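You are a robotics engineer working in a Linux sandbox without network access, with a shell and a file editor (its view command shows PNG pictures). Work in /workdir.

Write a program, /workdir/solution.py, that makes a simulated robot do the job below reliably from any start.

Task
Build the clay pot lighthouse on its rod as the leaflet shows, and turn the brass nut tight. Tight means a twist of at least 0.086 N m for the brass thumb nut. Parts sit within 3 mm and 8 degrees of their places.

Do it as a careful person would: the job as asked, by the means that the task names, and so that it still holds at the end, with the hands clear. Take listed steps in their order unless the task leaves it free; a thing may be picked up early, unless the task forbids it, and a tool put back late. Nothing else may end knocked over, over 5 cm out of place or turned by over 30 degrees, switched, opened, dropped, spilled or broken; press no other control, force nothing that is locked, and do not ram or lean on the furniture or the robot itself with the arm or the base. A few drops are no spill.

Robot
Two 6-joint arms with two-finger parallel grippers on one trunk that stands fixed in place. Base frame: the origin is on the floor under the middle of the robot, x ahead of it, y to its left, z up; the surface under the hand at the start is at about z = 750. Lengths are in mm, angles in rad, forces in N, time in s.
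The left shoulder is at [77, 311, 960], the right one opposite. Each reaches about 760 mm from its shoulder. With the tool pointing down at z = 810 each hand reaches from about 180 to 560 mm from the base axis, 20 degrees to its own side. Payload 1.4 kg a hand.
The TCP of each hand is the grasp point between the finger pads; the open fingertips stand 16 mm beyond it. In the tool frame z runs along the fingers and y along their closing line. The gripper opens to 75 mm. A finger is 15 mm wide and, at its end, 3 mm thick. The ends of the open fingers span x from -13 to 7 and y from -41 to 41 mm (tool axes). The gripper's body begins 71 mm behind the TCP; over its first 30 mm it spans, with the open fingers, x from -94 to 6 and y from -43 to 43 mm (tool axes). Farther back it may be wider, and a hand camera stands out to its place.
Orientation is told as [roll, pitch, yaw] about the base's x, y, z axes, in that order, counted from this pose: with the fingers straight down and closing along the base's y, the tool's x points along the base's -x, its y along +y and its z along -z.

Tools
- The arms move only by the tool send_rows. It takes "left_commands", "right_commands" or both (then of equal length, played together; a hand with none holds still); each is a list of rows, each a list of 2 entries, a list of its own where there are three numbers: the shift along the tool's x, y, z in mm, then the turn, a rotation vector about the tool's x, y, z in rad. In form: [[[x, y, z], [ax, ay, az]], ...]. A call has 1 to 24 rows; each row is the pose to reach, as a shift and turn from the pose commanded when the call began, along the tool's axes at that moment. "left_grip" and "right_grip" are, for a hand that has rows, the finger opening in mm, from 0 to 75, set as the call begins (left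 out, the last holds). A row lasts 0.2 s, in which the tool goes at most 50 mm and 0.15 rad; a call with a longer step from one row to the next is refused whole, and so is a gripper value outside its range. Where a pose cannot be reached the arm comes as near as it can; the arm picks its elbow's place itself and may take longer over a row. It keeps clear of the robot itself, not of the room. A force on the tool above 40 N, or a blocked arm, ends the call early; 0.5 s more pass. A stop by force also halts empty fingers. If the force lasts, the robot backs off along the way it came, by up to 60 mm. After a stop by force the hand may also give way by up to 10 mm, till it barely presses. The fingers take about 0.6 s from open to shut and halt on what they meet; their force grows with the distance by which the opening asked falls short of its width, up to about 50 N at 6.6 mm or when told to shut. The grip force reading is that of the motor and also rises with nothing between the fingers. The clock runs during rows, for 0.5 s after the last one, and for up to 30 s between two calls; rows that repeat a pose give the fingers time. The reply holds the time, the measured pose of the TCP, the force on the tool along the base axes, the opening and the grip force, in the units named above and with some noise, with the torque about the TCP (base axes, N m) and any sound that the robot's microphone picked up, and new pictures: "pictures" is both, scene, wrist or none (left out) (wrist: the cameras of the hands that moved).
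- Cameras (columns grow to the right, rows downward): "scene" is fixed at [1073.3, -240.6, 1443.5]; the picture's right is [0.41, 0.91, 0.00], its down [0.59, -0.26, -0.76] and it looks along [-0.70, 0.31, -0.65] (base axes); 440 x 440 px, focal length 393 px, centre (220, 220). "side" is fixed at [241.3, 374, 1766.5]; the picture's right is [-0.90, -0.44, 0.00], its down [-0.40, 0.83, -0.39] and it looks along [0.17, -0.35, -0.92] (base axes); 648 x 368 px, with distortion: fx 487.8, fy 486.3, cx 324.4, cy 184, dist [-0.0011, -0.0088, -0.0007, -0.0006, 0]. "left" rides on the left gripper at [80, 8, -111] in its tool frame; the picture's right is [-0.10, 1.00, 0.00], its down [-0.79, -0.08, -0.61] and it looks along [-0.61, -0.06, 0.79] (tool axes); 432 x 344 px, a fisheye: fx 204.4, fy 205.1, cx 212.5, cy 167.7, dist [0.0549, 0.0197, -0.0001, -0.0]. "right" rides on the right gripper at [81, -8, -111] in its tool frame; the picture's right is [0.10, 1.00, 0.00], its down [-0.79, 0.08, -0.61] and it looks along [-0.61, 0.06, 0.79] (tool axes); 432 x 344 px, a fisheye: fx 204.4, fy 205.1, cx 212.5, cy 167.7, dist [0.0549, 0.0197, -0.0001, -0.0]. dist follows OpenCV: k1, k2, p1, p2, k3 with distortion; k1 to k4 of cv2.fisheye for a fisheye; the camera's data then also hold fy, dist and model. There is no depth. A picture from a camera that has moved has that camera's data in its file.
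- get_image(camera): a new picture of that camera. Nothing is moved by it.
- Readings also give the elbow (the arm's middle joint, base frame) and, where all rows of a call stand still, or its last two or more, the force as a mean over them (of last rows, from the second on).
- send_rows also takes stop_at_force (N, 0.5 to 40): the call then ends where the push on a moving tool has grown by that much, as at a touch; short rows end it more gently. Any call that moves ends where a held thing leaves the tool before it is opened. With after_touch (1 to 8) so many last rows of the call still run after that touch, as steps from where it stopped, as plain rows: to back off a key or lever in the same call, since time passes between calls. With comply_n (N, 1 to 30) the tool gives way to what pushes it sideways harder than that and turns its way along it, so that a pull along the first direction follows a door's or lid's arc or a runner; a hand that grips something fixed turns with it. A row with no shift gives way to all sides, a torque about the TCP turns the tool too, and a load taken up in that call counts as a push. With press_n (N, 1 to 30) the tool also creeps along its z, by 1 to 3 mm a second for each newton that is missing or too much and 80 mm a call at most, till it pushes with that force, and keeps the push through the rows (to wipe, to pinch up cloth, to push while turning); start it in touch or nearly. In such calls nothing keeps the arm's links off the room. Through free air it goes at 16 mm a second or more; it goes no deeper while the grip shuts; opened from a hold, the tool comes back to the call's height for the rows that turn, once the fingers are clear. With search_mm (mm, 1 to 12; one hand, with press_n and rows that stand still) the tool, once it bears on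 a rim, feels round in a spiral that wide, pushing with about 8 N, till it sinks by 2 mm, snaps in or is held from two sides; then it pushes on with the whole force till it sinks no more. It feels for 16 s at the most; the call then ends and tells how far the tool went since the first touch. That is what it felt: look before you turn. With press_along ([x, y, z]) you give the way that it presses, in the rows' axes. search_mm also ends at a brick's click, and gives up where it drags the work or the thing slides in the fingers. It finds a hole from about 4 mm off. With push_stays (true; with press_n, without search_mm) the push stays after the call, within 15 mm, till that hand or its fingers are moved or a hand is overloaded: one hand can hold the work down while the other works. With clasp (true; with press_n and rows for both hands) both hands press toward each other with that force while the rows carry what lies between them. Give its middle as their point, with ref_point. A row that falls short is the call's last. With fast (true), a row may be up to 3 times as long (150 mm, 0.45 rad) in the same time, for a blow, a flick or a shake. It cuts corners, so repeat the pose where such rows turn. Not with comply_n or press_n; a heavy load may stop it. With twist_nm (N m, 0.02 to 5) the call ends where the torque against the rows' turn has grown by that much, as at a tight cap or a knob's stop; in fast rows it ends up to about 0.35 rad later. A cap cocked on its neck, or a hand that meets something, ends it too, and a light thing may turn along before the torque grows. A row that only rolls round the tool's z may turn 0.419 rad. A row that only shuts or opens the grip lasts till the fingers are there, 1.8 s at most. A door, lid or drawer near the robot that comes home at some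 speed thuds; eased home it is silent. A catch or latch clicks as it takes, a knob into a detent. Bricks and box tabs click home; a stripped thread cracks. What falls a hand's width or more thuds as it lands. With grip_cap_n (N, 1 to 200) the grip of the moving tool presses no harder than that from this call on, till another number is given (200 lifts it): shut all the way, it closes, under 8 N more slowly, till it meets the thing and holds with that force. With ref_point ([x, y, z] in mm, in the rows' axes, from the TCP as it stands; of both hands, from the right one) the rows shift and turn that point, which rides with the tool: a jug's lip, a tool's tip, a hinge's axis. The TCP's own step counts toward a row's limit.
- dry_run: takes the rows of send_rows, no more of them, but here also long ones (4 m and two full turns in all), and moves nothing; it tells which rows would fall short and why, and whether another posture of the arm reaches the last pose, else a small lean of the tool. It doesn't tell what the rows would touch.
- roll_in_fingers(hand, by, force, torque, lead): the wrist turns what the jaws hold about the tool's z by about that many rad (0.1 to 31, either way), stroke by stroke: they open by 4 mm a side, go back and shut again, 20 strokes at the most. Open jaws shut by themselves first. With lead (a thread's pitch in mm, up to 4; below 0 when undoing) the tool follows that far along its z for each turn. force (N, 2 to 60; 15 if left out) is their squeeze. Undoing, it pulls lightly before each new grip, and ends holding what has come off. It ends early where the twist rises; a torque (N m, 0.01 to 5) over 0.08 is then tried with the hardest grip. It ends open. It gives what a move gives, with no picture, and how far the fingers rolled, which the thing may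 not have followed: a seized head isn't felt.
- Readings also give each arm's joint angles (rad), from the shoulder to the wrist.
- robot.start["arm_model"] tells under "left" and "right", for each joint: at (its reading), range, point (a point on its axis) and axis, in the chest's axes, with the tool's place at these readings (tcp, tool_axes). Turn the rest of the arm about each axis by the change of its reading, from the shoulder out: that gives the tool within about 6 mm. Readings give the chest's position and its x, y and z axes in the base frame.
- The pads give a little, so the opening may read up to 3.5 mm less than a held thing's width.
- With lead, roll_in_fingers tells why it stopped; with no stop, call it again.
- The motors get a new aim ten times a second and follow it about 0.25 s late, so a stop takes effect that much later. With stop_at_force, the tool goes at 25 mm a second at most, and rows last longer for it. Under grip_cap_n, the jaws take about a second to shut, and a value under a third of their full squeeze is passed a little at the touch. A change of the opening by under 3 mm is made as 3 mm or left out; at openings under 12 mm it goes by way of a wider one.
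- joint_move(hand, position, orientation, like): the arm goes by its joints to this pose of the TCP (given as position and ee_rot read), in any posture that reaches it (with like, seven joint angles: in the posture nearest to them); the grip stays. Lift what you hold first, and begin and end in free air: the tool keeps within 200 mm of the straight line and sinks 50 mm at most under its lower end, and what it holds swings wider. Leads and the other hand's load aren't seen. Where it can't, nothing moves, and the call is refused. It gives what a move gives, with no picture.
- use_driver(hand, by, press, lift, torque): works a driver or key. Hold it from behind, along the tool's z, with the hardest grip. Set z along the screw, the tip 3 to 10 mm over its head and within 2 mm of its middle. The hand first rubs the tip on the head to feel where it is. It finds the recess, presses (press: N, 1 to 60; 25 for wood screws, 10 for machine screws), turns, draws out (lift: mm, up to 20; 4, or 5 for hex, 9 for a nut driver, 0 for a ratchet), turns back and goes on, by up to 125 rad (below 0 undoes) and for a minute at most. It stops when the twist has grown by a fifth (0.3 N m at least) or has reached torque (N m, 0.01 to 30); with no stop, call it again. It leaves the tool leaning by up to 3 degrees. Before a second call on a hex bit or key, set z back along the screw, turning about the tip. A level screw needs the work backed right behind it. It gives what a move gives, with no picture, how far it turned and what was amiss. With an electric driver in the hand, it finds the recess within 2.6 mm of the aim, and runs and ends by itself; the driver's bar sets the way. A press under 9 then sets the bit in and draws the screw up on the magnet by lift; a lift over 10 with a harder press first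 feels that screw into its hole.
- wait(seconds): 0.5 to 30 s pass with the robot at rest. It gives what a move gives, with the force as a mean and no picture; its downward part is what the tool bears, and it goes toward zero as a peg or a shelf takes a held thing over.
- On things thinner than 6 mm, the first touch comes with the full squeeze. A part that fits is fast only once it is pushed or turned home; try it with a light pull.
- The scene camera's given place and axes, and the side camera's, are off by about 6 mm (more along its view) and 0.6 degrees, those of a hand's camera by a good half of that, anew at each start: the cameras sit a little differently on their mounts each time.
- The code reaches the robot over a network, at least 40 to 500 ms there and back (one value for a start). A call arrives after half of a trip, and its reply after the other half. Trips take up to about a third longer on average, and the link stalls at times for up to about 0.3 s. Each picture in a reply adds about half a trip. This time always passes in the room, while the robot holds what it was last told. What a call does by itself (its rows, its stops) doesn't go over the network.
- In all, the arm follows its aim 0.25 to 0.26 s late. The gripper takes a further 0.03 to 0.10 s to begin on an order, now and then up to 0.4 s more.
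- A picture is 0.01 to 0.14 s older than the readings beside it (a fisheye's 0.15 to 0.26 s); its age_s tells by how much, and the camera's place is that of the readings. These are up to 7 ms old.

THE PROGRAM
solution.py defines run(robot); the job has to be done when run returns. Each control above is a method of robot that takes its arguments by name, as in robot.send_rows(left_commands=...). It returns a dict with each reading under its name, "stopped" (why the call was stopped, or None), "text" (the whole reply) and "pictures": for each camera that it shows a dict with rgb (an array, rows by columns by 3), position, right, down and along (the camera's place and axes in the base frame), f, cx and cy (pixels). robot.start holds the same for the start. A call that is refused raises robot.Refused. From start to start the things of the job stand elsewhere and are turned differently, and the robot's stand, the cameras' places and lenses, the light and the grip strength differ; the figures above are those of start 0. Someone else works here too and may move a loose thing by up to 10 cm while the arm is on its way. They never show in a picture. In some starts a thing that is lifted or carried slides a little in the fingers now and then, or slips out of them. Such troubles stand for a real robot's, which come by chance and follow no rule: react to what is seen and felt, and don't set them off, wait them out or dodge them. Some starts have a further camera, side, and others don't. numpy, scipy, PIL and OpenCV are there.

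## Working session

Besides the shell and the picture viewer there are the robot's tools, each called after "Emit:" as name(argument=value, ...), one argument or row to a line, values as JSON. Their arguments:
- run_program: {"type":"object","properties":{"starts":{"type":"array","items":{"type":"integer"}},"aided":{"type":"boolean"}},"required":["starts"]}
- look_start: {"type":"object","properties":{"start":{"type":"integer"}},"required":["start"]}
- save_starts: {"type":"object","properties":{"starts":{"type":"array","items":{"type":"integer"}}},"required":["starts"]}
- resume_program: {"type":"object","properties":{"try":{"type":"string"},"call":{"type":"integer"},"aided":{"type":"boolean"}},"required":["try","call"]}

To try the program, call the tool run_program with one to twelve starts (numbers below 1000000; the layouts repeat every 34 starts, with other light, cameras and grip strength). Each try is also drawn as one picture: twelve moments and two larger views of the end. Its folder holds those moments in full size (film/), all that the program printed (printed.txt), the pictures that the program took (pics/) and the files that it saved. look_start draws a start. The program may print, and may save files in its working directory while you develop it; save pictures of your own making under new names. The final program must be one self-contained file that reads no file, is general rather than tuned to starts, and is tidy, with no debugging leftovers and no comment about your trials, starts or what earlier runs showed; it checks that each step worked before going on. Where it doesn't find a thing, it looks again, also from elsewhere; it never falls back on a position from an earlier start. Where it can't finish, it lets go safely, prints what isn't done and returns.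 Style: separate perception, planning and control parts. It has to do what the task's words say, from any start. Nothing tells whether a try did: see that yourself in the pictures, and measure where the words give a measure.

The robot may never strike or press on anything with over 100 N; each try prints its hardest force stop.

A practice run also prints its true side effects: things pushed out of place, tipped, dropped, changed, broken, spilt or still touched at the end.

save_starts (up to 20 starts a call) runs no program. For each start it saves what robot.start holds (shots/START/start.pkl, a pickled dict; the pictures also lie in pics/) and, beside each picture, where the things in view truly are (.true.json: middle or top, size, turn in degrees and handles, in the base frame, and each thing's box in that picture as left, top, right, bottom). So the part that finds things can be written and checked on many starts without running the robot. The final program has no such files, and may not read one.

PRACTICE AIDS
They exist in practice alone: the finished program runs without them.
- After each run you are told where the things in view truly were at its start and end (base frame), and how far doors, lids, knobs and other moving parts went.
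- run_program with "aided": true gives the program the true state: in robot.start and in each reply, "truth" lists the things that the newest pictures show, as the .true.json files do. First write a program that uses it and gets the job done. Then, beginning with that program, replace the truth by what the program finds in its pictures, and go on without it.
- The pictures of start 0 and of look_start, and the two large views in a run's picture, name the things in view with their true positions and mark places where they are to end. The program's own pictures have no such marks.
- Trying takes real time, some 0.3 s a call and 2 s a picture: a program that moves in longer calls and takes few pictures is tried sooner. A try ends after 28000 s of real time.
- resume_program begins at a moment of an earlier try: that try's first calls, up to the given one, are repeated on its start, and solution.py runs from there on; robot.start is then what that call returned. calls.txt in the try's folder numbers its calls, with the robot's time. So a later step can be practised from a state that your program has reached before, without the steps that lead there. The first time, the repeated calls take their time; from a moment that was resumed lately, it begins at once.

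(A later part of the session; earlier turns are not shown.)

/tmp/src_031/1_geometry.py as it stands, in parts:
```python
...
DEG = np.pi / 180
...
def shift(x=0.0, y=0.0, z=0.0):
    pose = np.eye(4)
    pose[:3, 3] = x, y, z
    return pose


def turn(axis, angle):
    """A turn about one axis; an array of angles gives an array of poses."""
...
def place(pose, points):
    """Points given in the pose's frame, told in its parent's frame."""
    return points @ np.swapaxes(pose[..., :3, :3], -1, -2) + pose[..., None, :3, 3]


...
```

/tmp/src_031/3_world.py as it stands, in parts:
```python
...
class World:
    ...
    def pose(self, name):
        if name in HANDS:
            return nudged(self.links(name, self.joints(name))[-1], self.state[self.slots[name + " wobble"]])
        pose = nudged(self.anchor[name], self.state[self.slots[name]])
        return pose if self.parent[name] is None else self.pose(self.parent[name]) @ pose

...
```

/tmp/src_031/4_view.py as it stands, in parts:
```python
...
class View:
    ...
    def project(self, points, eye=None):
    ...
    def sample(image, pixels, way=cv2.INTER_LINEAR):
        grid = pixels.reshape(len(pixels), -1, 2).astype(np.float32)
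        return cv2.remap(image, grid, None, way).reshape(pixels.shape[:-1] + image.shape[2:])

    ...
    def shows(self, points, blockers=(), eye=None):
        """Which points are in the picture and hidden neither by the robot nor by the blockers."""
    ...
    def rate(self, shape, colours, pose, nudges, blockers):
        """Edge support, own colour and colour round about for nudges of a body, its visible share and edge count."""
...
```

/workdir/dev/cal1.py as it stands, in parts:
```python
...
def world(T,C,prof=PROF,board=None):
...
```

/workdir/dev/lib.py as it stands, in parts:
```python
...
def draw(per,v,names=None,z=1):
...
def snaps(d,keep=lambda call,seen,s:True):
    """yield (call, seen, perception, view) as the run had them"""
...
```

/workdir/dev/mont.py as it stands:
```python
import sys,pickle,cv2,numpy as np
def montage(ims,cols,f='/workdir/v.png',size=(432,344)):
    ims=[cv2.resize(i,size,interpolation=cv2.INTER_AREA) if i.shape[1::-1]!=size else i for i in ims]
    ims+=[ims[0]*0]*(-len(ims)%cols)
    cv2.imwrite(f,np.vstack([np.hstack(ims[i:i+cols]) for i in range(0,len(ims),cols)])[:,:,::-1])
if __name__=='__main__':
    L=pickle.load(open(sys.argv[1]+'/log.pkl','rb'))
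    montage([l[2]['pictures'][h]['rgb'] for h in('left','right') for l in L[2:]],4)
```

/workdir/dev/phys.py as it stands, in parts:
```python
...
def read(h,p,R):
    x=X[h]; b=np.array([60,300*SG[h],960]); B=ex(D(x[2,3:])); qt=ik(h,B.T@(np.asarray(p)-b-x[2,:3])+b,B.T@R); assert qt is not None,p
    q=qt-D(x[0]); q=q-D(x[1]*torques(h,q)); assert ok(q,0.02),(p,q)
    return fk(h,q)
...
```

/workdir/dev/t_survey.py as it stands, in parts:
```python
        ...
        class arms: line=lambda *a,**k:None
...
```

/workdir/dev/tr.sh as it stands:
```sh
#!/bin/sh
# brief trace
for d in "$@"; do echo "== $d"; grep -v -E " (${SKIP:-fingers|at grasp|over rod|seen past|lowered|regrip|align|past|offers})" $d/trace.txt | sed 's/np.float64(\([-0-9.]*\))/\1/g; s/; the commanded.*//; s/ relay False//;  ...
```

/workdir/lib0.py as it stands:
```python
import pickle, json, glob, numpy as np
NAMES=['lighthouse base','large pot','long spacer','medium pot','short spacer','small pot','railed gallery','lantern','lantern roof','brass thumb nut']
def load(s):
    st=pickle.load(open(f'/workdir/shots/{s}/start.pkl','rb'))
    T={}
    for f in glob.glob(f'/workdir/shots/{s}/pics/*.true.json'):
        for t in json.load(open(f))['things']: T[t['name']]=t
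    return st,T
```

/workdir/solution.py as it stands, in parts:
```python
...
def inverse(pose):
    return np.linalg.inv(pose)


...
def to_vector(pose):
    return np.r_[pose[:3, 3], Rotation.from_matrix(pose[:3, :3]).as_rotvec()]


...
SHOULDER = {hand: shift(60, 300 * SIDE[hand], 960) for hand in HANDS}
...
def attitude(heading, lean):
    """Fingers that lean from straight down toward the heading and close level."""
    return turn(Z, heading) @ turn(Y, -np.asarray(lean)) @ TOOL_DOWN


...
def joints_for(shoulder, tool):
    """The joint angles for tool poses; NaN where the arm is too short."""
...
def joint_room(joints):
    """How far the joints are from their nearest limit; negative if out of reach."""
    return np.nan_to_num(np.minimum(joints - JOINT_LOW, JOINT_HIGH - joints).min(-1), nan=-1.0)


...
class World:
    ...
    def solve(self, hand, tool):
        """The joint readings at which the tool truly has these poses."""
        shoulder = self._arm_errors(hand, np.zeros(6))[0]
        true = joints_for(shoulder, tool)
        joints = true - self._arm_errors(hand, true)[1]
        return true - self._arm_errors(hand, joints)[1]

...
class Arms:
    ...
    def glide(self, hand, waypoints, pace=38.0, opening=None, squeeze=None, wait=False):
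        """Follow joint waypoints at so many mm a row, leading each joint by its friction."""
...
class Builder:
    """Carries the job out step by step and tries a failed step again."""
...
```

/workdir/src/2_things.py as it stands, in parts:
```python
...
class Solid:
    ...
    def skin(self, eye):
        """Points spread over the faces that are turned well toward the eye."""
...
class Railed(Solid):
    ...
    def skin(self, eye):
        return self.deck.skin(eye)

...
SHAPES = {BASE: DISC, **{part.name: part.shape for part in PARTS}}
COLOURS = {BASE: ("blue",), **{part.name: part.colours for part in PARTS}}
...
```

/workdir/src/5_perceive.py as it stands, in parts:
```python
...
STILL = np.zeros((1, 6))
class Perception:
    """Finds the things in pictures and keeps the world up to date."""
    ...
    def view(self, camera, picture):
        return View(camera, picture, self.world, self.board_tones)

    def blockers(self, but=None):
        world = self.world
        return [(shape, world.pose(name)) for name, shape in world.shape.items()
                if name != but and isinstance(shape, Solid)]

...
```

Emit:
run_program(
  starts=[70,74,76,80,83,86,87,89],
)

```text
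start 70: the program ran to its end; ended at 1064 s after 818 calls; force stops 1, the hardest at 40 N; side effects: none; picture: runs/033_start70/film.png
truly, at the start (base frame, mm): lighthouse base middle [395.0, -10.0, 866.0], turned -90.0 degrees; large pot middle [328.0, 354.0, 787.0], turned 14.0 degrees; long spacer middle [402.0, 149.0, 779.0], turned -117.0 degrees; medium pot middle [518.0, -96.0, 784.0], turned -7.0 degrees; short spacer middle [551.0, -207.0, 759.0], turned 90.0 degrees; small pot middle [234.0, 103.0, 779.0], turned -163.0 degrees; railed gallery middle [284.0, -92.0, 767.0], turned 96.0 degrees; lantern middle [532.0, 12.0, 772.0], turned -143.0 degrees; lantern roof middle [272.0, 2.0, 768.0], turned -133.0 degrees; brass thumb nut middle [221.0, -262.0, 768.0], turned -162.0 degrees; green project board middle [365.0, -10.0, 754.0], turned -90.0 degrees; pot lighthouse leaflet middle [665.0, -50.0, 883.0], turned -90.0 degrees; statice sprig middle [491.0, 449.0, 793.0], turned 180.0 degrees; seed head middle [506.0, 446.0, 794.0], turned 180.0 degrees; small cotton boll middle [487.0, 459.0, 788.0], turned 180.0 degrees; straw flower middle [520.0, 454.0, 799.0], turned 180.0 degrees
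truly, at the end (base frame, mm): lighthouse base middle [421.0, -18.0, 866.0], turned 135.0 degrees; large pot middle [420.0, -18.0, 805.0], turned -159.0 degrees; medium pot middle [420.0, -18.0, 855.0], turned -111.0 degrees; small pot middle [420.0, -18.0, 895.0], turned -33.0 degrees; railed gallery middle [420.0, -18.0, 922.0], turned -68.0 degrees; lantern middle [420.0, -18.0, 932.0], turned 12.0 degrees; lantern roof middle [421.0, -18.0, 954.0], turned 15.0 degrees; brass thumb nut middle [421.0, -18.0, 972.0], turned -154.0 degrees; statice sprig middle [491.0, 449.0, 793.0], turned 180.0 degrees; seed head middle [506.0, 446.0, 794.0], turned 180.0 degrees; straw flower middle [520.0, 454.0, 799.0], turned 180.0 degrees; small cotton boll middle [487.0, 459.0, 788.0], turned 180.0 degrees; bunny tail middle [504.0, 473.0, 799.0], turned 180.0 degrees; grey marker cap middle [543.0, 514.0, 845.0], turned -116.0 degrees; mint marker cap middle [557.0, 498.0, 842.0], turned -126.0 degrees; cotton boll middle [498.0, 487.0, 791.0], turned 180.0 degrees
The lighthouse is built and its nut is tight.

start 74: the program ran to its end; ended at 797 s after 509 calls; force stops 0; side effects: none; picture: runs/033_start74/film.png
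truly, at the start (base frame, mm): lighthouse base middle [381.0, -268.0, 866.0], turned -33.0 degrees; large pot middle [600.0, 113.0, 788.0], turned 136.0 degrees; long spacer middle [670.0, -3.0, 779.0], turned 129.0 degrees; medium pot middle [305.0, -118.0, 784.0], turned -28.0 degrees; short spacer middle [172.0, -478.0, 766.0], turned -120.0 degrees; small pot middle [489.0, 140.0, 779.0], turned -59.0 degrees; railed gallery middle [318.0, -373.0, 767.0], turned -143.0 degrees; lantern middle [680.0, -64.0, 772.0], turned -9.0 degrees; lantern roof middle [292.0, 19.0, 766.0], turned 81.0 degrees; brass thumb nut middle [231.0, -395.0, 768.0], turned 134.0 degrees; pot lighthouse leaflet middle [528.0, -400.0, 883.0], turned -134.0 degrees; green project board middle [363.0, -159.0, 754.0], turned -135.0 degrees
truly, at the end (base frame, mm): lighthouse base middle [390.0, -287.0, 866.0], turned 149.0 degrees; large pot middle [390.0, -287.0, 805.0], turned -63.0 degrees; medium pot middle [390.0, -287.0, 854.0], turned 129.0 degrees; short spacer middle [390.0, -287.0, 895.0], turned 37.0 degrees; small pot middle [390.0, -287.0, 894.0], turned 72.0 degrees; railed gallery middle [390.0, -287.0, 922.0], turned 57.0 degrees; lantern middle [390.0, -287.0, 932.0], turned 106.0 degrees; lantern roof middle [390.0, -287.0, 954.0], turned 145.0 degrees; brass thumb nut middle [390.0, -287.0, 972.0], turned 177.0 degrees; pot lighthouse leaflet middle [528.0, -400.0, 883.0], turned -134.0 degrees; green project board middle [363.0, -159.0, 754.0], turned -135.0 degrees
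The lighthouse is built and its nut is tight.

start 76: the program ran to its end; ended at 328 s after 316 calls; force stops 0; side effects: none; picture: runs/033_start76/film.png
truly, at the start (base frame, mm): lighthouse base middle [464.0, -103.0, 866.0], turned 95.0 degrees; large pot middle [275.0, 124.0, 789.0], turned 104.0 degrees; long spacer middle [406.0, 318.0, 779.0], turned -140.0 degrees; medium pot middle [216.0, -138.0, 784.0], turned -16.0 degrees; short spacer middle [242.0, -72.0, 775.0], turned 10.0 degrees; small pot middle [405.0, 213.0, 779.0], turned -22.0 degrees; railed gallery middle [328.0, -153.0, 767.0], turned -40.0 degrees; lantern middle [213.0, 412.0, 772.0], turned 138.0 degrees; lantern roof middle [444.0, 43.0, 768.0], turned 39.0 degrees; brass thumb nut middle [262.0, 235.0, 768.0], turned -21.0 degrees; green project board middle [355.0, 155.0, 754.0], turned -88.0 degrees; pot lighthouse leaflet middle [652.0, 80.0, 883.0], turned -90.0 degrees
truly, at the end (base frame, mm): lighthouse base middle [465.0, -103.0, 866.0], turned 94.0 degrees; large pot middle [465.0, -103.0, 805.0], turned 80.0 degrees; medium pot middle [464.0, -103.0, 855.0], turned 44.0 degrees; small pot middle [465.0, -103.0, 895.0], turned -59.0 degrees; railed gallery middle [466.0, -104.0, 923.0], turned -26.0 degrees; lantern middle [213.0, 412.0, 772.0], turned 138.0 degrees; lantern roof middle [444.0, 43.0, 768.0], turned 39.0 degrees; brass thumb nut middle [262.0, 235.0, 768.0], turned -21.0 degrees; statice sprig middle [491.0, 599.0, 793.0], turned 180.0 degrees; seed head middle [507.0, 596.0, 794.0], turned 180.0 degrees; straw flower middle [521.0, 604.0, 799.0], turned 180.0 degrees; small cotton boll middle [487.0, 609.0, 788.0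], turned 180.0 degrees; bunny tail middle [504.0, 623.0, 799.0], turned 180.0 degrees; green project board middle [355.0, 155.0, 754.0], turned -88.0 degrees; mint marker cap middle [557.0, 648.0, 842.0], turned -126.0 degrees; dried flower pot middle [513.0, 612.0, 770.0], turned 180.0 degrees
Not done: the left arm fell short. Not on the rod: lantern, lantern roof, brass thumb nut. The nut is not tight.

start 80: the program ran to its end; ended at 340 s after 236 calls; force stops 0; side effects: none; picture: runs/033_start80/film.png
truly, at the start (base frame, mm): lighthouse base middle [338.0, -7.0, 866.0], turned 69.0 degrees; large pot middle [343.0, 392.0, 789.0], turned -177.0 degrees; long spacer middle [274.0, 364.0, 779.0], turned -77.0 degrees; medium pot middle [234.0, -192.0, 784.0], turned -84.0 degrees; short spacer middle [202.0, -16.0, 775.0], turned 29.0 degrees; small pot middle [209.0, 308.0, 779.0], turned -148.0 degrees; railed gallery middle [437.0, -309.0, 765.0], turned 108.0 degrees; lantern middle [449.0, 0.0, 772.0], turned -16.0 degrees; lantern roof middle [519.0, -66.0, 768.0], turned 84.0 degrees; brass thumb nut middle [279.0, 167.0, 768.0], turned 41.0 degrees; green project board middle [369.0, 48.0, 754.0], turned -89.0 degrees; pot lighthouse leaflet middle [665.0, 0.0, 883.0], turned -90.0 degrees; statice sprig middle [491.0, 499.0, 793.0], turned 180.0 degrees
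truly, at the end (base frame, mm): lighthouse base middle [342.0, -14.0, 866.0], turned 69.0 degrees; large pot middle [343.0, -14.0, 805.0], turned 18.0 degrees; long spacer middle [342.0, -15.0, 855.0], turned -115.0 degrees; medium pot middle [342.0, -15.0, 855.0], turned -32.0 degrees; short spacer middle [343.0, -14.0, 896.0], turned 52.0 degrees; small pot middle [209.0, 308.0, 779.0], turned -148.0 degrees; railed gallery middle [437.0, -309.0, 765.0], turned 108.0 degrees; lantern middle [449.0, 0.0, 772.0], turned -16.0 degrees; lantern roof middle [519.0, -66.0, 768.0], turned 84.0 degrees; brass thumb nut middle [279.0, 167.0, 768.0], turned 41.0 degrees; statice sprig middle [491.0, 499.0, 793.0], turned 180.0 degrees; seed head middle [506.0, 496.0, 794.0], turned 180.0 degrees; straw flower middle [520.0, 504.0, 799.0], turned 180.0 degrees; small cotton boll middle [487.0, 509.0, 788.0], turned 180.0 degrees; bunny tail middle [504.0, 523.0, 799.0], turned 180.0 degrees; grey marker cap middle [543.0, 564.0, 845.0], turned -116.0 degrees
Not done: the left arm fell short. Not on the rod: small pot, railed gallery, lantern, lantern roof, brass thumb nut. The nut is not tight.

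start 83: the program ran to its end; ended at 209 s after 168 calls; force stops 0; side effects: none; picture: runs/033_start83/film.png
truly, at the start (base frame, mm): lighthouse base middle [490.0, 28.0, 866.0], turned 143.0 degrees; large pot middle [569.0, 345.0, 789.0], turned 143.0 degrees; long spacer middle [361.0, -17.0, 779.0], turned -138.0 degrees; medium pot middle [460.0, -129.0, 784.0], turned 146.0 degrees; short spacer middle [460.0, -246.0, 775.0], turned 148.0 degrees; small pot middle [572.0, 200.0, 779.0], turned -54.0 degrees; railed gallery middle [304.0, -153.0, 767.0], turned -14.0 degrees; lantern middle [475.0, 359.0, 772.0], turned -117.0 degrees; lantern roof middle [241.0, 57.0, 767.0], turned -74.0 degrees; brass thumb nut middle [443.0, 233.0, 768.0], turned 163.0 degrees; statice sprig middle [541.0, 549.0, 793.0], turned 180.0 degrees; green project board middle [415.0, 90.0, 754.0], turned -90.0 degrees; bunny tail middle [554.0, 573.0, 799.0], turned 180.0 degrees; straw flower middle [570.0, 554.0, 799.0], turned 180.0 degrees; cotton boll middle [548.0, 587.0, 791.0], turned 180.0 degrees; dried flower pot middle [563.0, 562.0, 770.0], turned 180.0 degrees
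truly, at the end (base frame, mm): lighthouse base middle [489.0, 30.0, 866.0], turned 143.0 degrees; large pot middle [489.0, 31.0, 805.0], turned 46.0 degrees; long spacer middle [361.0, -17.0, 779.0], turned -138.0 degrees; medium pot middle [460.0, -129.0, 784.0], turned 146.0 degrees; short spacer middle [460.0, -246.0, 775.0], turned 148.0 degrees; small pot middle [572.0, 200.0, 779.0], turned -54.0 degrees; railed gallery middle [304.0, -153.0, 767.0], turned -14.0 degrees; lantern middle [475.0, 359.0, 772.0], turned -117.0 degrees; lantern roof middle [241.0, 57.0, 767.0], turned -74.0 degrees; brass thumb nut middle [443.0, 233.0, 768.0], turned 163.0 degrees; statice sprig middle [541.0, 549.0, 793.0], turned 180.0 degrees; straw flower middle [570.0, 554.0, 799.0], turned 180.0 degrees; bunny tail middle [554.0, 573.0, 799.0], turned 180.0 degrees; mint marker cap middle [607.0, 598.0, 842.0], turned -126.0 degrees; grey marker cap middle [593.0, 614.0, 845.0], turned -116.0 degrees; dried flower pot middle [563.0, 562.0, 770.0], turned 180.0 degrees
Not done: the part does not come within reach. Not on the rod: long spacer, medium pot, short spacer, small pot, railed gallery, lantern, lantern roof, brass thumb nut. The nut is not tight.

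start 86: the program ran to its end; ended at 805 s after 513 calls; force stops 0; side effects: none; picture: runs/033_start86/film.png
truly, at the start (base frame, mm): lighthouse base middle [543.0, -177.0, 866.0], turned 177.0 degrees; large pot middle [531.0, 174.0, 789.0], turned 60.0 degrees; long spacer middle [384.0, 288.0, 779.0], turned 86.0 degrees; medium pot middle [427.0, -140.0, 784.0], turned -7.0 degrees; short spacer middle [590.0, -20.0, 775.0], turned 173.0 degrees; small pot middle [302.0, 58.0, 779.0], turned 79.0 degrees; railed gallery middle [320.0, -236.0, 767.0], turned 155.0 degrees; lantern middle [583.0, 358.0, 763.0], turned 71.0 degrees; lantern roof middle [374.0, -20.0, 768.0], turned 127.0 degrees; brass thumb nut middle [631.0, 59.0, 768.0], turned 159.0 degrees; green project board middle [472.0, -39.0, 754.0], turned -88.0 degrees; statice sprig middle [591.0, 449.0, 793.0], turned 180.0 degrees; small cotton boll middle [587.0, 459.0, 788.0], turned 180.0 degrees; bunny tail middle [604.0, 473.0, 799.0], turned 180.0 degrees; seed head middle [606.0, 446.0, 794.0], turned 180.0 degrees; cotton boll middle [598.0, 487.0, 791.0], turned 180.0 degrees
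truly, at the end (base frame, mm): lighthouse base middle [543.0, -163.0, 866.0], turned 105.0 degrees; large pot middle [544.0, -164.0, 805.0], turned -4.0 degrees; medium pot middle [543.0, -162.0, 855.0], turned -36.0 degrees; small pot middle [543.0, -164.0, 894.0], turned -6.0 degrees; railed gallery middle [543.0, -163.0, 922.0], turned 101.0 degrees; lantern middle [543.0, -163.0, 932.0], turned -163.0 degrees; lantern roof middle [543.0, -164.0, 954.0], turned 56.0 degrees; brass thumb nut middle [543.0, -163.0, 972.0], turned -98.0 degrees; statice sprig middle [591.0, 449.0, 793.0], turned 180.0 degrees; small cotton boll middle [587.0, 459.0, 788.0], turned 180.0 degrees; seed head middle [606.0, 446.0, 794.0], turned 180.0 degrees; bunny tail middle [604.0, 473.0, 799.0], turned 180.0 degrees; straw flower middle [620.0, 454.0, 799.0], turned 180.0 degrees; cotton boll middle [598.0, 487.0, 791.0], turned 180.0 degrees; grey marker cap middle [643.0, 514.0, 845.0], turned -116.0 degrees; berry sprig middle [628.0, 465.0, 795.0], turned 180.0 degrees
The lighthouse is built and its nut is tight.

start 87: the program ran to its end; ended at 892 s after 559 calls; force stops 0; side effects: none; picture: runs/033_start87/film.png
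truly, at the start (base frame, mm): lighthouse base middle [564.0, 260.0, 866.0], turned 86.0 degrees; large pot middle [444.0, 278.0, 789.0], turned -177.0 degrees; long spacer middle [552.0, -52.0, 779.0], turned -41.0 degrees; medium pot middle [516.0, -352.0, 784.0], turned -146.0 degrees; short spacer middle [610.0, -279.0, 759.0], turned 91.0 degrees; small pot middle [296.0, 251.0, 779.0], turned -119.0 degrees; railed gallery middle [370.0, -317.0, 767.0], turned 25.0 degrees; lantern middle [328.0, 184.0, 772.0], turned -104.0 degrees; lantern roof middle [314.0, 7.0, 768.0], turned 93.0 degrees; brass thumb nut middle [284.0, -183.0, 768.0], turned 37.0 degrees; green project board middle [415.0, -10.0, 754.0], turned -90.0 degrees; statice sprig middle [541.0, 449.0, 793.0], turned 180.0 degrees; seed head middle [556.0, 446.0, 794.0], turned 180.0 degrees; small cotton boll middle [537.0, 459.0, 788.0], turned 180.0 degrees
truly, at the end (base frame, mm): lighthouse base middle [562.0, 263.0, 866.0], turned -38.0 degrees; large pot middle [562.0, 264.0, 805.0], turned 29.0 degrees; medium pot middle [562.0, 264.0, 855.0], turned 36.0 degrees; small pot middle [563.0, 264.0, 895.0], turned 140.0 degrees; railed gallery middle [563.0, 264.0, 923.0], turned -85.0 degrees; lantern middle [563.0, 264.0, 933.0], turned 114.0 degrees; lantern roof middle [563.0, 264.0, 955.0], turned 1.0 degrees; brass thumb nut middle [562.0, 263.0, 973.0], turned -125.0 degrees; statice sprig middle [546.0, 447.0, 793.0], turned -174.0 degrees; small cotton boll middle [541.0, 457.0, 788.0], turned -174.0 degrees; seed head middle [561.0, 446.0, 794.0], turned -174.0 degrees; bunny tail middle [556.0, 473.0, 799.0], turned -174.0 degrees; straw flower middle [574.0, 455.0, 799.0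], turned -174.0 degrees; grey marker cap middle [593.0, 514.0, 845.0], turned -116.0 degrees; cotton boll middle [548.0, 486.0, 791.0], turned -174.0 degrees; mint marker cap middle [607.0, 498.0, 842.0], turned -126.0 degrees
The lighthouse is built and its nut is tight.

start 89: the program ran to its end; ended at 752 s after 504 calls; force stops 0; side effects: none; picture: runs/033_start89/film.png
truly, at the start (base frame, mm): lighthouse base middle [395.0, -10.0, 866.0], turned -90.0 degrees; large pot middle [209.0, 191.0, 789.0], turned 166.0 degrees; long spacer middle [486.0, 58.0, 779.0], turned 104.0 degrees; medium pot middle [456.0, -323.0, 784.0], turned -40.0 degrees; short spacer middle [330.0, -221.0, 775.0], turned 1.0 degrees; small pot middle [367.0, 265.0, 779.0], turned -132.0 degrees; railed gallery middle [215.0, -305.0, 767.0], turned 103.0 degrees; lantern middle [524.0, -121.0, 772.0], turned 161.0 degrees; lantern roof middle [264.0, 3.0, 768.0], turned 115.0 degrees; brass thumb nut middle [349.0, 172.0, 768.0], turned 15.0 degrees; green project board middle [365.0, -10.0, 754.0], turned -90.0 degrees; pot lighthouse leaflet middle [654.0, -59.0, 883.0], turned -90.0 degrees
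truly, at the end (base frame, mm): lighthouse base middle [410.0, -2.0, 866.0], turned 59.0 degrees; large pot middle [410.0, -1.0, 805.0], turned -120.0 degrees; medium pot middle [410.0, -1.0, 855.0], turned 127.0 degrees; short spacer middle [410.0, -1.0, 895.0], turned 127.0 degrees; small pot middle [410.0, -1.0, 895.0], turned -77.0 degrees; railed gallery middle [410.0, -1.0, 923.0], turned -89.0 degrees; lantern middle [410.0, -1.0, 933.0], turned -51.0 degrees; lantern roof middle [410.0, -1.0, 955.0], turned 166.0 degrees; brass thumb nut middle [410.0, -2.0, 973.0], turned 58.0 degrees; statice sprig middle [491.0, 449.0, 793.0], turned 180.0 degrees; seed head middle [506.0, 446.0, 794.0], turned 180.0 degrees; straw flower middle [520.0, 454.0, 799.0], turned 180.0 degrees; small cotton boll middle [487.0, 459.0, 788.0], turned 180.0 degrees; bunny tail middle [504.0, 473.0, 799.0], turned 180.0 degrees; grey marker cap middle [543.0, 514.0, 845.0], turned -116.0 degrees; mint marker cap middle [557.0, 498.0, 842.0], turned -126.0 degrees
The lighthouse is built and its nut is tight.
```

```bash
cd /workdir; for s in 76 80 83; do sh dev/tr.sh runs/033_start$s | cut -c1-200 | sed 's/approached as far as the arm can: //; s/hand out of reach, //' | tail -$([ $s = 83 ] && echo 14 || echo 24) | head -$([ $s = 83 ] && echo 12 || echo 14); done
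```

```text
261/292 confirm lantern merit 1.25 near 0.00 axis [ 0. -0. 1.] was [0. 0. 1.] off [ 0.1 -0. -0. ]
265/292 found {'lantern': [[0.0, 0.0, 1.0], [211.2, 412.1, 759.0]]}
265/292 grasp lantern left lean 12 cost 12.1 open 52 relay True at [211. 412. 787.] z [ 0.2 0. -1. ]
268/296 confirm lantern merit 1.25 near 0.00 axis [ 0. -0. 1.] was [0. 0. 1.] off [ 0.1 -0. -0. ]
272/296 found {'lantern': [[0.0, 0.0, 1.0], [211.2, 412.1, 759.0]]}
272/296 grasp lantern left lean 12 cost 12.1 open 52 relay True at [211. 412. 787.] z [ 0.2 0. -1. ]
275/300 confirm lantern merit 1.25 near 0.00 axis [ 0. -0. 1.] was [0. 0. 1.] off [ 0.1 -0. -0. ]
279/300 found {'lantern': [[0.0, 0.0, 1.0], [211.4, 412.1, 759.0]]}
279/300 grasp lantern left lean 12 cost 12.1 open 52 relay True at [211. 412. 787.] z [ 0.2 0. -1. ]
282/304 confirm lantern merit 1.24 near 0.00 axis [ 0. -0. 1.] was [0. 0. 1.] off [ 0.1 -0. -0. ]
286/304 found {'lantern': [[0.0, 0.0, 1.0], [211.4, 412.1, 759.0]]}
286/304 grasp lantern left lean 12 cost 12.1 open 52 relay True at [211. 412. 787.] z [ 0.2 0. -1. ]
289/309 confirm lantern merit 1.25 near 0.00 axis [ 0. -0. 1.] was [0. 0. 1.] off [ 0.1 -0. -0. ]
293/309 found {'lantern': [[0.0, 0.0, 1.0], [211.4, 412.0, 759.0]]}
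207/285 confirm small pot merit 0.93 near 0.95 axis [0. 0. 1.] was [0.01 0. 1. ] off [ 0.2 0.2 -0.3]
208/287 short ["left row 3 (row 3: the arm would meet the robot's body; short by 14.0 mm and 0.0 rad)"]
209/289 TROUBLE the left arm fell short
209/289 grasp small pot left lean 4 cost 88.9 open 63 relay True at [208. 305. 778.] z [ 0. 0. -1.]
212/294 confirm small pot merit 0.99 near 0.99 axis [ 0. -0. 1.] was [0.01 0. 1. ] off [ 0.3 -0.4 -0.4]
213/296 short ["left row 2 (row 2: the arm would meet the robot's body; short by 16.0 mm and 0.0 rad)"]
214/298 TROUBLE the left arm fell short
214/298 grasp small pot left lean 4 cost 102.9 open 63 relay True at [207. 306. 778.] z [ 0. -0.1 -1. ]
217/303 confirm small pot merit 0.97 near 0.99 axis [ 0. -0. 1.] was [0.01 0. 1. ] off [ 0.3 0. -0.1]
218/305 short ["left row 2 (row 2: the arm would meet the robot's body; short by 17.0 mm and 0.0 rad)"]
219/307 TROUBLE the left arm fell short
219/307 grasp small pot left lean 4 cost 104.2 open 63 relay True at [208. 305. 778.] z [ 0. 0. -1.]
222/312 confirm small pot merit 0.99 near 0.99 axis [-0. -0. 1.] was [0.01 0. 1. ] off [-0.2 -0.2 -0.5]
223/314 short ["left row 1 (row 1: the arm would meet the robot's body; short by 5.0 mm and 0.0 rad)"]
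138/172 found {'long spacer': [[-0.0, 0.0, 1.0], [363.1, -15.4, 758.9]]}
138/172 grasp long spacer right lean 60 cost 0.5 open 46 at [363. -15. 792.] z [ 0.9 0.1 -0.5]
141/178 confirm long spacer merit 0.71 near 0.36 axis [-0. 0. 1.] was [-0. 0. 1.] off [-0. 0.1 -0.2]
145/178 found {'long spacer': [[-0.0, 0.0, 1.0], [363.1, -15.4, 759.0]]}
145/178 grasp long spacer right lean 60 cost 0.4 open 46 at [363. -15. 792.] z [ 0.9 0.1 -0.5]
148/184 confirm long spacer merit 0.71 near 0.37 axis [-0. 0. 1.] was [-0. 0. 1.] off [-0.2 -0. -0.2]
152/184 found {'long spacer': [[-0.0, 0.0, 1.0], [363.2, -15.4, 758.9]]}
152/184 grasp long spacer right lean 60 cost 0.5 open 46 at [363. -15. 792.] z [ 0.9 0.1 -0.5]
155/191 confirm long spacer merit 0.71 near 0.37 axis [-0. 0. 1.] was [-0. 0. 1.] off [ 0.2 0.1 -0.3]
159/191 found {'long spacer': [[-0.0, 0.0, 1.0], [363.2, -15.3, 758.9]]}
159/191 grasp long spacer right lean 60 cost 0.5 open 46 at [363. -15. 792.] z [ 0.9 0.1 -0.5]
162/197 confirm long spacer merit 0.70 near 0.37 axis [-0. 0. 1.] was [-0. 0. 1.] off [ 0.4 0.2 -0.3]
```

```bash
cd /workdir && for s in 70 74 86 87 89; do echo == $s; grep -E "TROUBLE|found|short \[|slid|set down|real" runs/033_start$s/trace.txt | cut -c1-170| sed 's/approached as far as the arm can: //; s/hand out of reach, //'; done; grep -n "grasp\|confirm" runs/033_start83/trace.txt | head -8 | cut -c1-200
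```

```text
== 70
143/147 found {'base': [[0.0, 0.0, 1.0], [416.1, -20.6, 759.1]]}
143/147 TROUBLE the base has moved
148/160 set down large pot [[   0.     0.     1. ]
293/332 set down short spacer [[  0.5   0.9   0. ]
369/426 TROUBLE the right arm stopped: stopped in row 1 (right hand): the arm was blocked; the commanded pose is now the measured one
374/435 set down small pot [[  0.    0.    1. ]
394/458 found {'small pot': [[0.0, -0.0, 1.0], [341.7, 140.8, 759.0]]}
400/473 TROUBLE the right arm stopped: stopped in row 4 (right hand): the force on the tool passed its limit at 40 N (the readings are from after the stop); the commanded
625/696 found {'brass thumb nut': [[0.0, -0.0, 1.0], [241.2, -198.5, 759.2]]}
632/709 TROUBLE the fingers did not close on the brass thumb nut as they should
818/1064 real 2490 cpu 56
== 74
39/68 TROUBLE the left arm stopped: stopped in row 8 (left hand): the held thing left the tool; the commanded pose is now the measured one
46/72 found {'large pot': [[0.0, 0.0, 1.0], [513.1, -69.0, 759.0]]}
159/220 short ["right row 5 (row 5: the arm would meet the robot's body; short by 6.0 mm and 0.0 rad)"]
509/797 real 2108 cpu 39
== 86
138/189 found {'short spacer': [[0.0, 0.0, 1.0], [550.1, 70.1, 759.0]]}
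247/323 set down lantern [[  0.    0.    1. ]
319/420 TROUBLE the brass thumb nut is not between the fingers
327/444 found {'brass thumb nut': [[0.0, -0.0, 1.0], [636.1, 58.9, 759.2]]}
327/444 TROUBLE no hand can take the brass thumb nut where it is
513/804 real 1994 cpu 59
== 87
103/148 set down medium pot [[  0.    0.    1. ]
143/202 TROUBLE the short spacer is not between the fingers
149/228 TROUBLE the short spacer is not between the fingers
346/490 TROUBLE the left arm stopped: stopped in row 6 (left hand): the held thing left the tool; the commanded pose is now the measured one
353/494 found {'lantern roof': [[0.0, 0.0, 1.0], [420.3, 15.5, 759.0]]}
363/512 TROUBLE the left arm stopped: stopped in row 12 (left hand): the held thing left the tool; the commanded pose is now the measured one
370/515 found {'lantern roof': [[0.0, 0.0, 1.0], [471.2, 478.5, 750.0]]}
559/892 real 2121 cpu 77
== 89
179/231 TROUBLE the right arm stopped: stopped in row 4 (right hand): the held thing left the tool; the commanded pose is now the measured one
186/235 found {'small pot': [[0.0, 0.0, 1.0], [371.0, 265.2, 759.1]]}
196/254 TROUBLE the left arm stopped: stopped in row 4 (left hand): the held thing left the tool; the commanded pose is now the measured one
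203/257 found {'small pot': [[-0.0, 0.0, 1.0], [366.3, 276.2, 759.1]]}
241/302 short ["left row 4 (row 4: the arm would meet the robot's body; short by 5.0 mm and 0.0 rad)"]
242/304 TROUBLE the left arm fell short
504/752 real 1784 cpu 41
5:29/44 grasp large pot left lean 60 cost 0.0 open 75 relay False at [571. 348. 801.] z [ 0.9  0.1 -0.5]
6:32/64 confirm large pot merit 1.00 near 1.00 axis [0. 0. 1.] was [0. 0. 1.] off [ 0.  -0.  -0.1]
7:34/68 at grasp [ 2.4 -0.9 -2.5] True
16:68/111 grasp long spacer right lean 60 cost 0.4 open 46 relay False at [363. -15. 792.] z [ 0.9  0.1 -0.5]
17:71/115 confirm long spacer merit 0.87 near 0.37 axis [-0.  0.  1.] was [-0.  0.  1.] off [-0.3  0.  -0.3]
20:75/115 grasp long spacer right lean 60 cost 0.5 open 46 relay False at [363. -15. 791.] z [ 0.9  0.1 -0.5]
21:78/121 confirm long spacer merit 0.70 near 0.36 axis [-0.  0.  1.] was [-0.  0.  1.] off [ 0.2  0.2 -0.2]
24:82/121 grasp long spacer right lean 60 cost 0.5 open 46 relay False at [363. -15. 792.] z [ 0.9  0.1 -0.5]
```

```bash
cd /workdir && grep -n "lantern" runs/033_start76/trace.txt | head -12 | cut -c1-170; grep -A12 -m1 "grasp small" runs/033_start80/trace.txt | cut -c1-220; cat > /tmp/g.py <<'E'
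exec(open('/workdir/dev/lib.py').read())
ims=[]
for d,name,calls in (('runs/033_start83','long spacer',(71,78)),('runs/033_start76','lantern',(261,268))):
    for call,seen,per,v in snaps(d,lambda c,seen,s:c in calls):
        w=per.world
        p=w.pose(name); sh=SHAPES[name]
        r=v.rate(sh,COLOURS[name],p,STILL,per.blockers(name)); sk=v.skin(sh,p,per.blockers(name))[0]
        print(call,v.camera,name in seen,r[0].T,r[1:], np.median(v.sample(v.tones,v.project(sk)),0) if len(sk) else '',per.board_tones[v.hand or 'scene'])
        im=draw(per,v); im[v.free<200]//=2; ims.append(im)
montage(ims,4)
E
python3 /tmp/g.py
```

```text
4:28/33 offers [('large pot', [np.float64(1.15)]), ('long spac', [np.float64(1.1)]), ('medium po', [np.float64(1.16)]), ('short spa', [np.float64(1.0)]), ('small pot', [n
66:218/255 grasp lantern left lean 40 cost 3.6 open 52 relay False at [211. 410. 787.] z [-0.2  0.6 -0.8]
67:221/261 confirm lantern merit 1.21 near 1.14 axis [ 0. -0.  1.] was [ 0.01 -0.    1.  ] off [-0.2  0.3 -0.5]
70:223/265 grasp lantern left lean 12 cost 12.0 open 52 relay True at [211. 412. 788.] z [ 0.2  0.  -1. ]
71:226/271 confirm lantern merit 1.24 near 0.00 axis [ 0. -0.  1.] was [ 0.01 -0.    1.  ] off [-0.1  0.1 -0.6]
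72:230/271 offers [('lantern', [np.float64(0.04), np.float64(1.17)])]
73:230/271 found {'lantern': [[0.0, 0.0, 1.0], [210.7, 412.2, 759.0]]}
74:230/271 grasp lantern left lean 12 cost 12.1 open 52 relay True at [211. 412. 787.] z [ 0.2  0.  -1. ]
75:233/275 confirm lantern merit 1.24 near 0.00 axis [ 0. -0.  1.] was [0. 0. 1.] off [ 0.1 -0.  -0. ]
76:237/275 offers [('lantern', [np.float64(0.04), np.float64(1.16)])]
77:237/275 found {'lantern': [[0.0, 0.0, 1.0], [210.9, 412.2, 759.0]]}
78:237/275 grasp lantern left lean 12 cost 12.1 open 52 relay True at [211. 412. 787.] z [ 0.2  0.  -1. ]
164/208 grasp small pot left lean 4 cost 25.8 open 63 relay True at [208. 306. 778.] z [ 0.  -0.1 -1. ]
167/213 confirm small pot merit 0.98 near 0.99 axis [0. 0. 1.] was [0.01 0.   1.  ] off [-0.1  0.1 -0.4]
168/215 short ["left hand out of reach, approached as far as the arm can: row 3 (row 3: the arm would meet the robot's body; short by 11.0 mm and 0.0 rad)"]
169/217 TROUBLE the left arm fell short
169/217 grasp small pot left lean 4 cost 27.8 open 63 relay True at [208. 306. 778.] z [ 0.  0. -1.]
172/223 confirm small pot merit 0.95 near 0.94 axis [0. 0. 1.] was [0.01 0.   1.  ] off [ 0.   0.1 -0.3]
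173/225 short ["left hand out of reach, approached as far as the arm can: row 3 (row 3: the arm would meet the robot's body; short by 14.0 mm and 0.0 rad)"]
174/226 TROUBLE the left arm fell short
174/226 grasp small pot left lean 4 cost 41.4 open 63 relay True at [207. 306. 778.] z [ 0.  -0.1 -1. ]
177/232 confirm small pot merit 0.98 near 1.01 axis [ 0. -0.  1.] was [0.01 0.   1.  ] off [ 0.  -0.1 -0.2]
178/234 short ["left hand out of reach, approached as far as the arm can: row 1 (row 1: the arm would meet the robot's body; short by 11.0 mm and 0.0 rad)"]
179/235 TROUBLE the left arm fell short
179/235 grasp small pot left lean 4 cost 43.2 open 63 relay True at [208. 305. 778.] z [ 0.  0. -1.]
71 right camera True [[0.69 0.   0.  ]] (np.float64(1.0), 80) [ 0.5  -0.7   4.03] [0. 0. 0.]
78 right camera True [[0.66 0.   0.  ]] (np.float64(1.0), 80) [ 0.52 -0.69  3.92] [0. 0. 0.]
261 left camera False [[0. 0. 0.]] (0.0, 3)  [-0.05 -0.39  4.7 ]
268 left camera False [[0. 0. 0.]] (0.0, 3)  [-0.05 -0.39  4.61]
```

View /workdir/v.png

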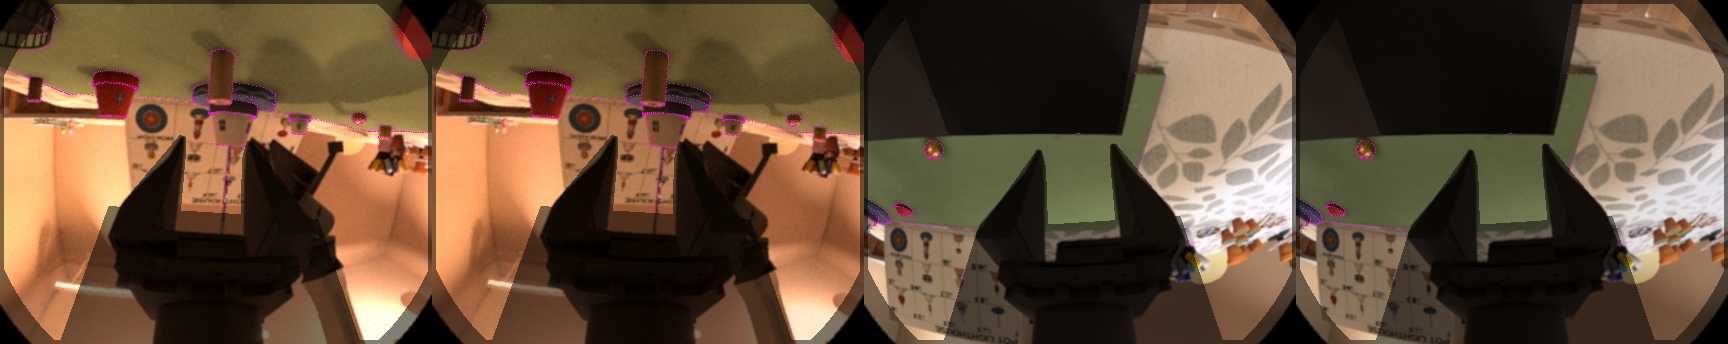

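```bash
cd /workdir && cat > /tmp/g.py <<'E'
exec(open('/workdir/dev/lib.py').read())
R=[]
S=[(s,)+load(s) for s in range(40)]
for d in sorted(glob.glob('runs/033*')):
    s=int(d.split('start')[1]); S.append((s,pickle.load(open(d+'/log.pkl','rb'))[0][2],load(s%34)[1]))
for s,st,T in S:
    t=T.get('green project board')
    if not t: continue
    per=Perception(st); B=shift(*t['centre'][:2],759)@turn(Z,(t['yaw']+90)*DEG)
    G=np.array([(x,y,0) for x in range(-150,151,20) for y in range(-330,331,20)],float)
    E=np.array([(x,y,-9) for x in range(-150,151,20) for y in (-400,-380,380,400)],float)
    for c,p in st['pictures'].items():
        v=per.view(c,p); tn=v.tones+per.board_tones[c]
        P=place(B,G); P=P[v.shows(P)]; Q=place(B,E); Q=Q[v.shows(Q)]
        if len(P)<30: continue
        a=v.sample(tn,v.project(P)); b=np.median(v.sample(tn,v.project(Q)),0) if len(Q)>8 else np.full(3,np.nan)
        m=np.median(a,0); R.append((s,c,*m,*(b-m),*np.median(abs(a-m),0)[:2]*1.5,v.sample(v.on_board.astype(np.float32),v.project(P)).mean()))
A=np.array([r[2:] for r in R],float)
for q in (0,2,10,50,90,98,100): print(q,np.nanpercentile(A,q,0))
print([ (r[0],r[1],round(r[-1],2)) for r in R if r[-1]<.6])
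E
python3 /tmp/g.py
```

```text
0 [-0.21 -0.48  4.37  0.08 -0.    0.11  0.01  0.01  0.58]
2 [-0.14 -0.44  4.42  0.16  0.18  0.14  0.01  0.01  0.7 ]
10 [-0.11 -0.43  4.52  0.18  0.19  0.23  0.01  0.02  0.75]
50 [-0.08 -0.4   4.69  0.19  0.21  0.35  0.02  0.03  0.83]
90 [-0.05 -0.36  4.89  0.2   0.23  0.43  0.02  0.04  0.88]
98 [-0.03 -0.35  5.02  0.21  0.24  0.5   0.03  0.04  0.9 ]
100 [ 0.02 -0.33  5.11  0.21  0.25  0.54  0.04  0.05  0.93]
[(32, 'right', np.float32(0.58))]
```

```bash
cd /workdir && cat > /tmp/g.py <<'E'
exec(open('/workdir/dev/lib.py').read())
G=np.array([(x,y,0) for x in range(-150,151,20) for y in range(-330,331,20)],float)
for d in sorted(glob.glob('runs/03[23]*')):
    R={}
    for call,seen,per,v in snaps(d,lambda c,seen,s:c<130):
        tn=v.tones+per.board_tones[v.camera[:-7]]
        P=place(per.world.pose('board'),G); P=P[v.shows(P)]
        if len(P)>60: R.setdefault(v.camera[:2],[]).append(np.median(v.sample(tn,v.project(P)),0))
    print(d[5:],' '.join(f'{c} {np.median(r,0)} ±{np.ptp(r,axis=0)[0]/2:.2f}' for c,r in sorted(R.items())))
E
python3 /tmp/g.py
```

```text
032_start1 le [-0.07 -0.4   4.69] ±0.03 ri [-0.07 -0.39  4.58] ±0.05 sc [-0.07 -0.42  4.57] ±0.00 si [-0.05 -0.4   4.45] ±0.00
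032_start13 le [-0.12 -0.33  4.85] ±0.02 ri [-0.09 -0.34  4.93] ±0.04 sc [-0.15 -0.33  4.73] ±0.00 si [-0.11 -0.34  4.53] ±0.00
032_start24 le [-0.06 -0.39  4.67] ±0.02 ri [-0.08 -0.39  4.71] ±0.05 sc [-0.09 -0.36  4.68] ±0.00 si [-0.08 -0.38  4.6 ] ±0.00
032_start3 le [-0.08 -0.4   4.72] ±0.05 ri [-0.09 -0.4   5.01] ±0.00 sc [-0.05 -0.42  4.87] ±0.00 si [-0.1  -0.39  4.88] ±0.00
033_start70 le [-0.12 -0.38  4.75] ±0.01 ri [-0.07 -0.4   4.81] ±0.01 sc [-0.08 -0.42  4.73] ±0.00 si [-0.04 -0.42  4.55] ±0.00
033_start74 le [-0.09 -0.4   4.75] ±0.02 ri [ 0.02 -0.48  4.72] ±0.03 sc [-0.08 -0.45  4.56] ±0.00 si [-0.09 -0.41  4.58] ±0.00
033_start76 le [-0.07 -0.33  4.57] ±0.02 ri [-0.07 -0.35  4.98] ±0.08 sc [-0.05 -0.4   4.8 ] ±0.00 si [-0.06 -0.39  4.59] ±0.00
033_start80 le [-0.09 -0.38  4.74] ±0.02 ri [-0.07 -0.39  4.82] ±0.01 sc [-0.11 -0.38  4.74] ±0.00 si [-0.09 -0.38  4.7 ] ±0.00
033_start83 le [-0.06 -0.39  4.56] ±0.01 ri [ 0.18 -0.53  4.71] ±0.01 sc [-0.07 -0.41  4.58] ±0.00 si [-0.08 -0.41  4.53] ±0.00
033_start86 le [-0.1  -0.41  4.91] ±0.00 ri [-0.21 -0.36  4.95] ±0.03 sc [-0.11 -0.42  4.98] ±0.00 si [-0.08 -0.41  4.85] ±0.00
033_start87 le [-0.07 -0.44  4.82] ±0.01 ri [-0.08 -0.4   4.75] ±0.02 sc [-0.09 -0.39  4.64] ±0.00 si [-0.08 -0.39  4.76] ±0.00
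033_start89 le [-0.08 -0.36  4.9 ] ±0.03 ri [-0.1  -0.36  4.89] ±0.01 sc [-0.1  -0.37  4.78] ±0.00 si [-0.06 -0.38  4.6 ] ±0.00
```

```bash
cd /workdir && cat > dev/dry.py <<'E'


def run(robot):
    import pickle
    b=Builder(robot); w=b.world; arms=b.pilot.arms; rng=np.random.default_rng(int(robot.start['left_position'][0]*10)); out=[]
    def go(h,T): arms.glide(h,w.solve(h,np.array([T])))
    def dry(h,Ts):
        rows=[to_vector(inverse(arms.aim[h])@T).reshape(2,3).tolist() for T in Ts]
        try: return robot.dry_run(**{h+'_commands':rows})
        except robot.Refused as e: return {'text':'refused '+str(e)}
    go('right',shift(250,-560,1060)@attitude(-40*DEG,30*DEG)); go('left',shift(400,150,1030)@attitude(-30*DEG,30*DEG))
    while len(out)<600:
        y=rng.choice([rng.uniform(-330,540),rng.uniform(180,450),rng.uniform(180,450),rng.uniform(-350,-220)])
        T=shift(rng.uniform(150,200),y,rng.uniform(765,850))@attitude(rng.uniform(-180,180)*DEG,rng.uniform(0,62)*DEG)@turn(Z,rng.normal()*.1)
        A=shift(rng.uniform(90,170),0,rng.uniform(0,60))@T
        J=joints_for(SHOULDER['left'],np.array([A,shift(*(A-T)[:3,3]/4)@T]))
        if joint_room(J).min()<0.03: continue
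        r=dry('left',[shift(z=60)@A,A,T]); out.append((A,T,r['text']))
    print({k:v for k,v in r.items() if k!='pictures'})
    pickle.dump(out,open('dry.pkl','wb'))
E
(echo "import os; os.environ['OMP_NUM_THREADS']=os.environ['OPENBLAS_NUM_THREADS']='1'"; cat src/*.py dev/dry.py) > solution.py
```

```text
(no output)
```

Emit:
run_program(
  starts=[10,25],
)

```text
start 10: the program ran to its end; ended at 65 s after 602 calls; force stops 0; side effects: none; picture: runs/034_start10/film.png
truly, at the start (base frame, mm): lighthouse base middle [493.0, -25.0, 866.0], turned -172.0 degrees; large pot middle [517.0, 330.0, 789.0], turned 49.0 degrees; long spacer middle [453.0, -160.0, 779.0], turned 93.0 degrees; medium pot middle [528.0, -318.0, 784.0], turned 60.0 degrees; short spacer middle [392.0, -86.0, 775.0], turned 116.0 degrees; small pot middle [350.0, 302.0, 779.0], turned -148.0 degrees; railed gallery middle [437.0, -327.0, 767.0], turned 16.0 degrees; lantern middle [438.0, 307.0, 772.0], turned 4.0 degrees; lantern roof middle [304.0, 69.0, 768.0], turned -68.0 degrees; brass thumb nut middle [371.0, -304.0, 768.0], turned -25.0 degrees; statice sprig middle [591.0, 449.0, 793.0], turned 180.0 degrees; bunny tail middle [604.0, 473.0, 799.0], turned 180.0 degrees; green project board middle [451.0, 24.0, 754.0], turned -87.0 degrees; cotton boll middle [598.0, 487.0, 791.0], turned 180.0 degrees; straw flower middle [620.0, 454.0, 799.0], turned 180.0 degrees; dried flower pot middle [612.0, 462.0, 770.0], turned 180.0 degrees
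truly, at the end (base frame, mm): lighthouse base middle [493.0, -25.0, 866.0], turned -172.0 degrees; large pot middle [517.0, 330.0, 789.0], turned 49.0 degrees; long spacer middle [453.0, -160.0, 779.0], turned 93.0 degrees; medium pot middle [528.0, -318.0, 784.0], turned 60.0 degrees; short spacer middle [392.0, -86.0, 775.0], turned 116.0 degrees; small pot middle [350.0, 302.0, 779.0], turned -148.0 degrees; railed gallery middle [437.0, -327.0, 767.0], turned 16.0 degrees; lantern middle [438.0, 307.0, 772.0], turned 4.0 degrees; lantern roof middle [304.0, 69.0, 768.0], turned -68.0 degrees; brass thumb nut middle [371.0, -304.0, 768.0], turned -25.0 degrees; green project board middle [451.0, 24.0, 754.0], turned -87.0 degrees; statice sprig middle [591.0, 449.0, 793.0], turned 180.0 degrees; straw flower middle [620.0, 454.0, 799.0], turned 180.0 degrees
{'stopped': None, 'text': "left hand would fall short: row 3 (row 3: the arm would meet the robot's body; short by 69.0 mm and 0.0 rad; no clear posture reaches the last pose from here; it does with the tool turned by [-0.384, 0.349, 0.017] rad about the base axes)", 'left hand would fall short': "row 3 (row 3: the arm would meet the robot's body; short by 69.0 mm and 0.0 rad; no clear posture reaches the last pose from here; it does with the tool turned by [-0.384, 0.349, 0.017] rad about the base axes)"}

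start 25: the program ran to its end; ended at 106 s after 602 calls; force stops 0; side effects: none; picture: runs/034_start25/film.png
truly, at the start (base frame, mm): lighthouse base middle [388.0, 154.0, 866.0], turned -88.0 degrees; large pot middle [260.0, 157.0, 789.0], turned 133.0 degrees; long spacer middle [366.0, 453.0, 779.0], turned 84.0 degrees; medium pot middle [410.0, -152.0, 784.0], turned -11.0 degrees; short spacer middle [501.0, 6.0, 775.0], turned -105.0 degrees; small pot middle [506.0, 221.0, 779.0], turned 125.0 degrees; railed gallery middle [278.0, -151.0, 767.0], turned 97.0 degrees; lantern middle [310.0, 396.0, 772.0], turned -131.0 degrees; lantern roof middle [345.0, 279.0, 768.0], turned 16.0 degrees; brass thumb nut middle [232.0, 236.0, 768.0], turned -13.0 degrees; green project board middle [358.0, 153.0, 754.0], turned -88.0 degrees; statice sprig middle [491.0, 599.0, 793.0], turned 180.0 degrees; seed head middle [507.0, 596.0, 794.0], turned 180.0 degrees; small cotton boll middle [487.0, 609.0, 788.0], turned 180.0 degrees; straw flower middle [521.0, 604.0, 799.0], turned 180.0 degrees; bunny tail middle [504.0, 623.0, 799.0], turned 180.0 degrees
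truly, at the end (base frame, mm): lighthouse base middle [388.0, 154.0, 866.0], turned -88.0 degrees; large pot middle [260.0, 157.0, 789.0], turned 133.0 degrees; long spacer middle [366.0, 453.0, 779.0], turned 84.0 degrees; medium pot middle [410.0, -152.0, 784.0], turned -11.0 degrees; short spacer middle [501.0, 6.0, 775.0], turned -105.0 degrees; small pot middle [506.0, 221.0, 779.0], turned 125.0 degrees; railed gallery middle [278.0, -151.0, 767.0], turned 97.0 degrees; lantern middle [310.0, 396.0, 772.0], turned -131.0 degrees; lantern roof middle [345.0, 279.0, 768.0], turned 16.0 degrees; brass thumb nut middle [232.0, 236.0, 768.0], turned -13.0 degrees; green project board middle [358.0, 153.0, 754.0], turned -88.0 degrees; pot lighthouse leaflet middle [655.0, 82.0, 883.0], turned -89.0 degrees
{'stopped': None, 'text': "left hand would fall short: row 2, 3 (row 2: the arm would meet the robot's body; short by 49.0 mm and 0.0 rad; no clear posture reaches the last pose from here)", 'left hand would fall short': "row 2, 3 (row 2: the arm would meet the robot's body; short by 49.0 mm and 0.0 rad; no clear posture reaches the last pose from here)"}
```

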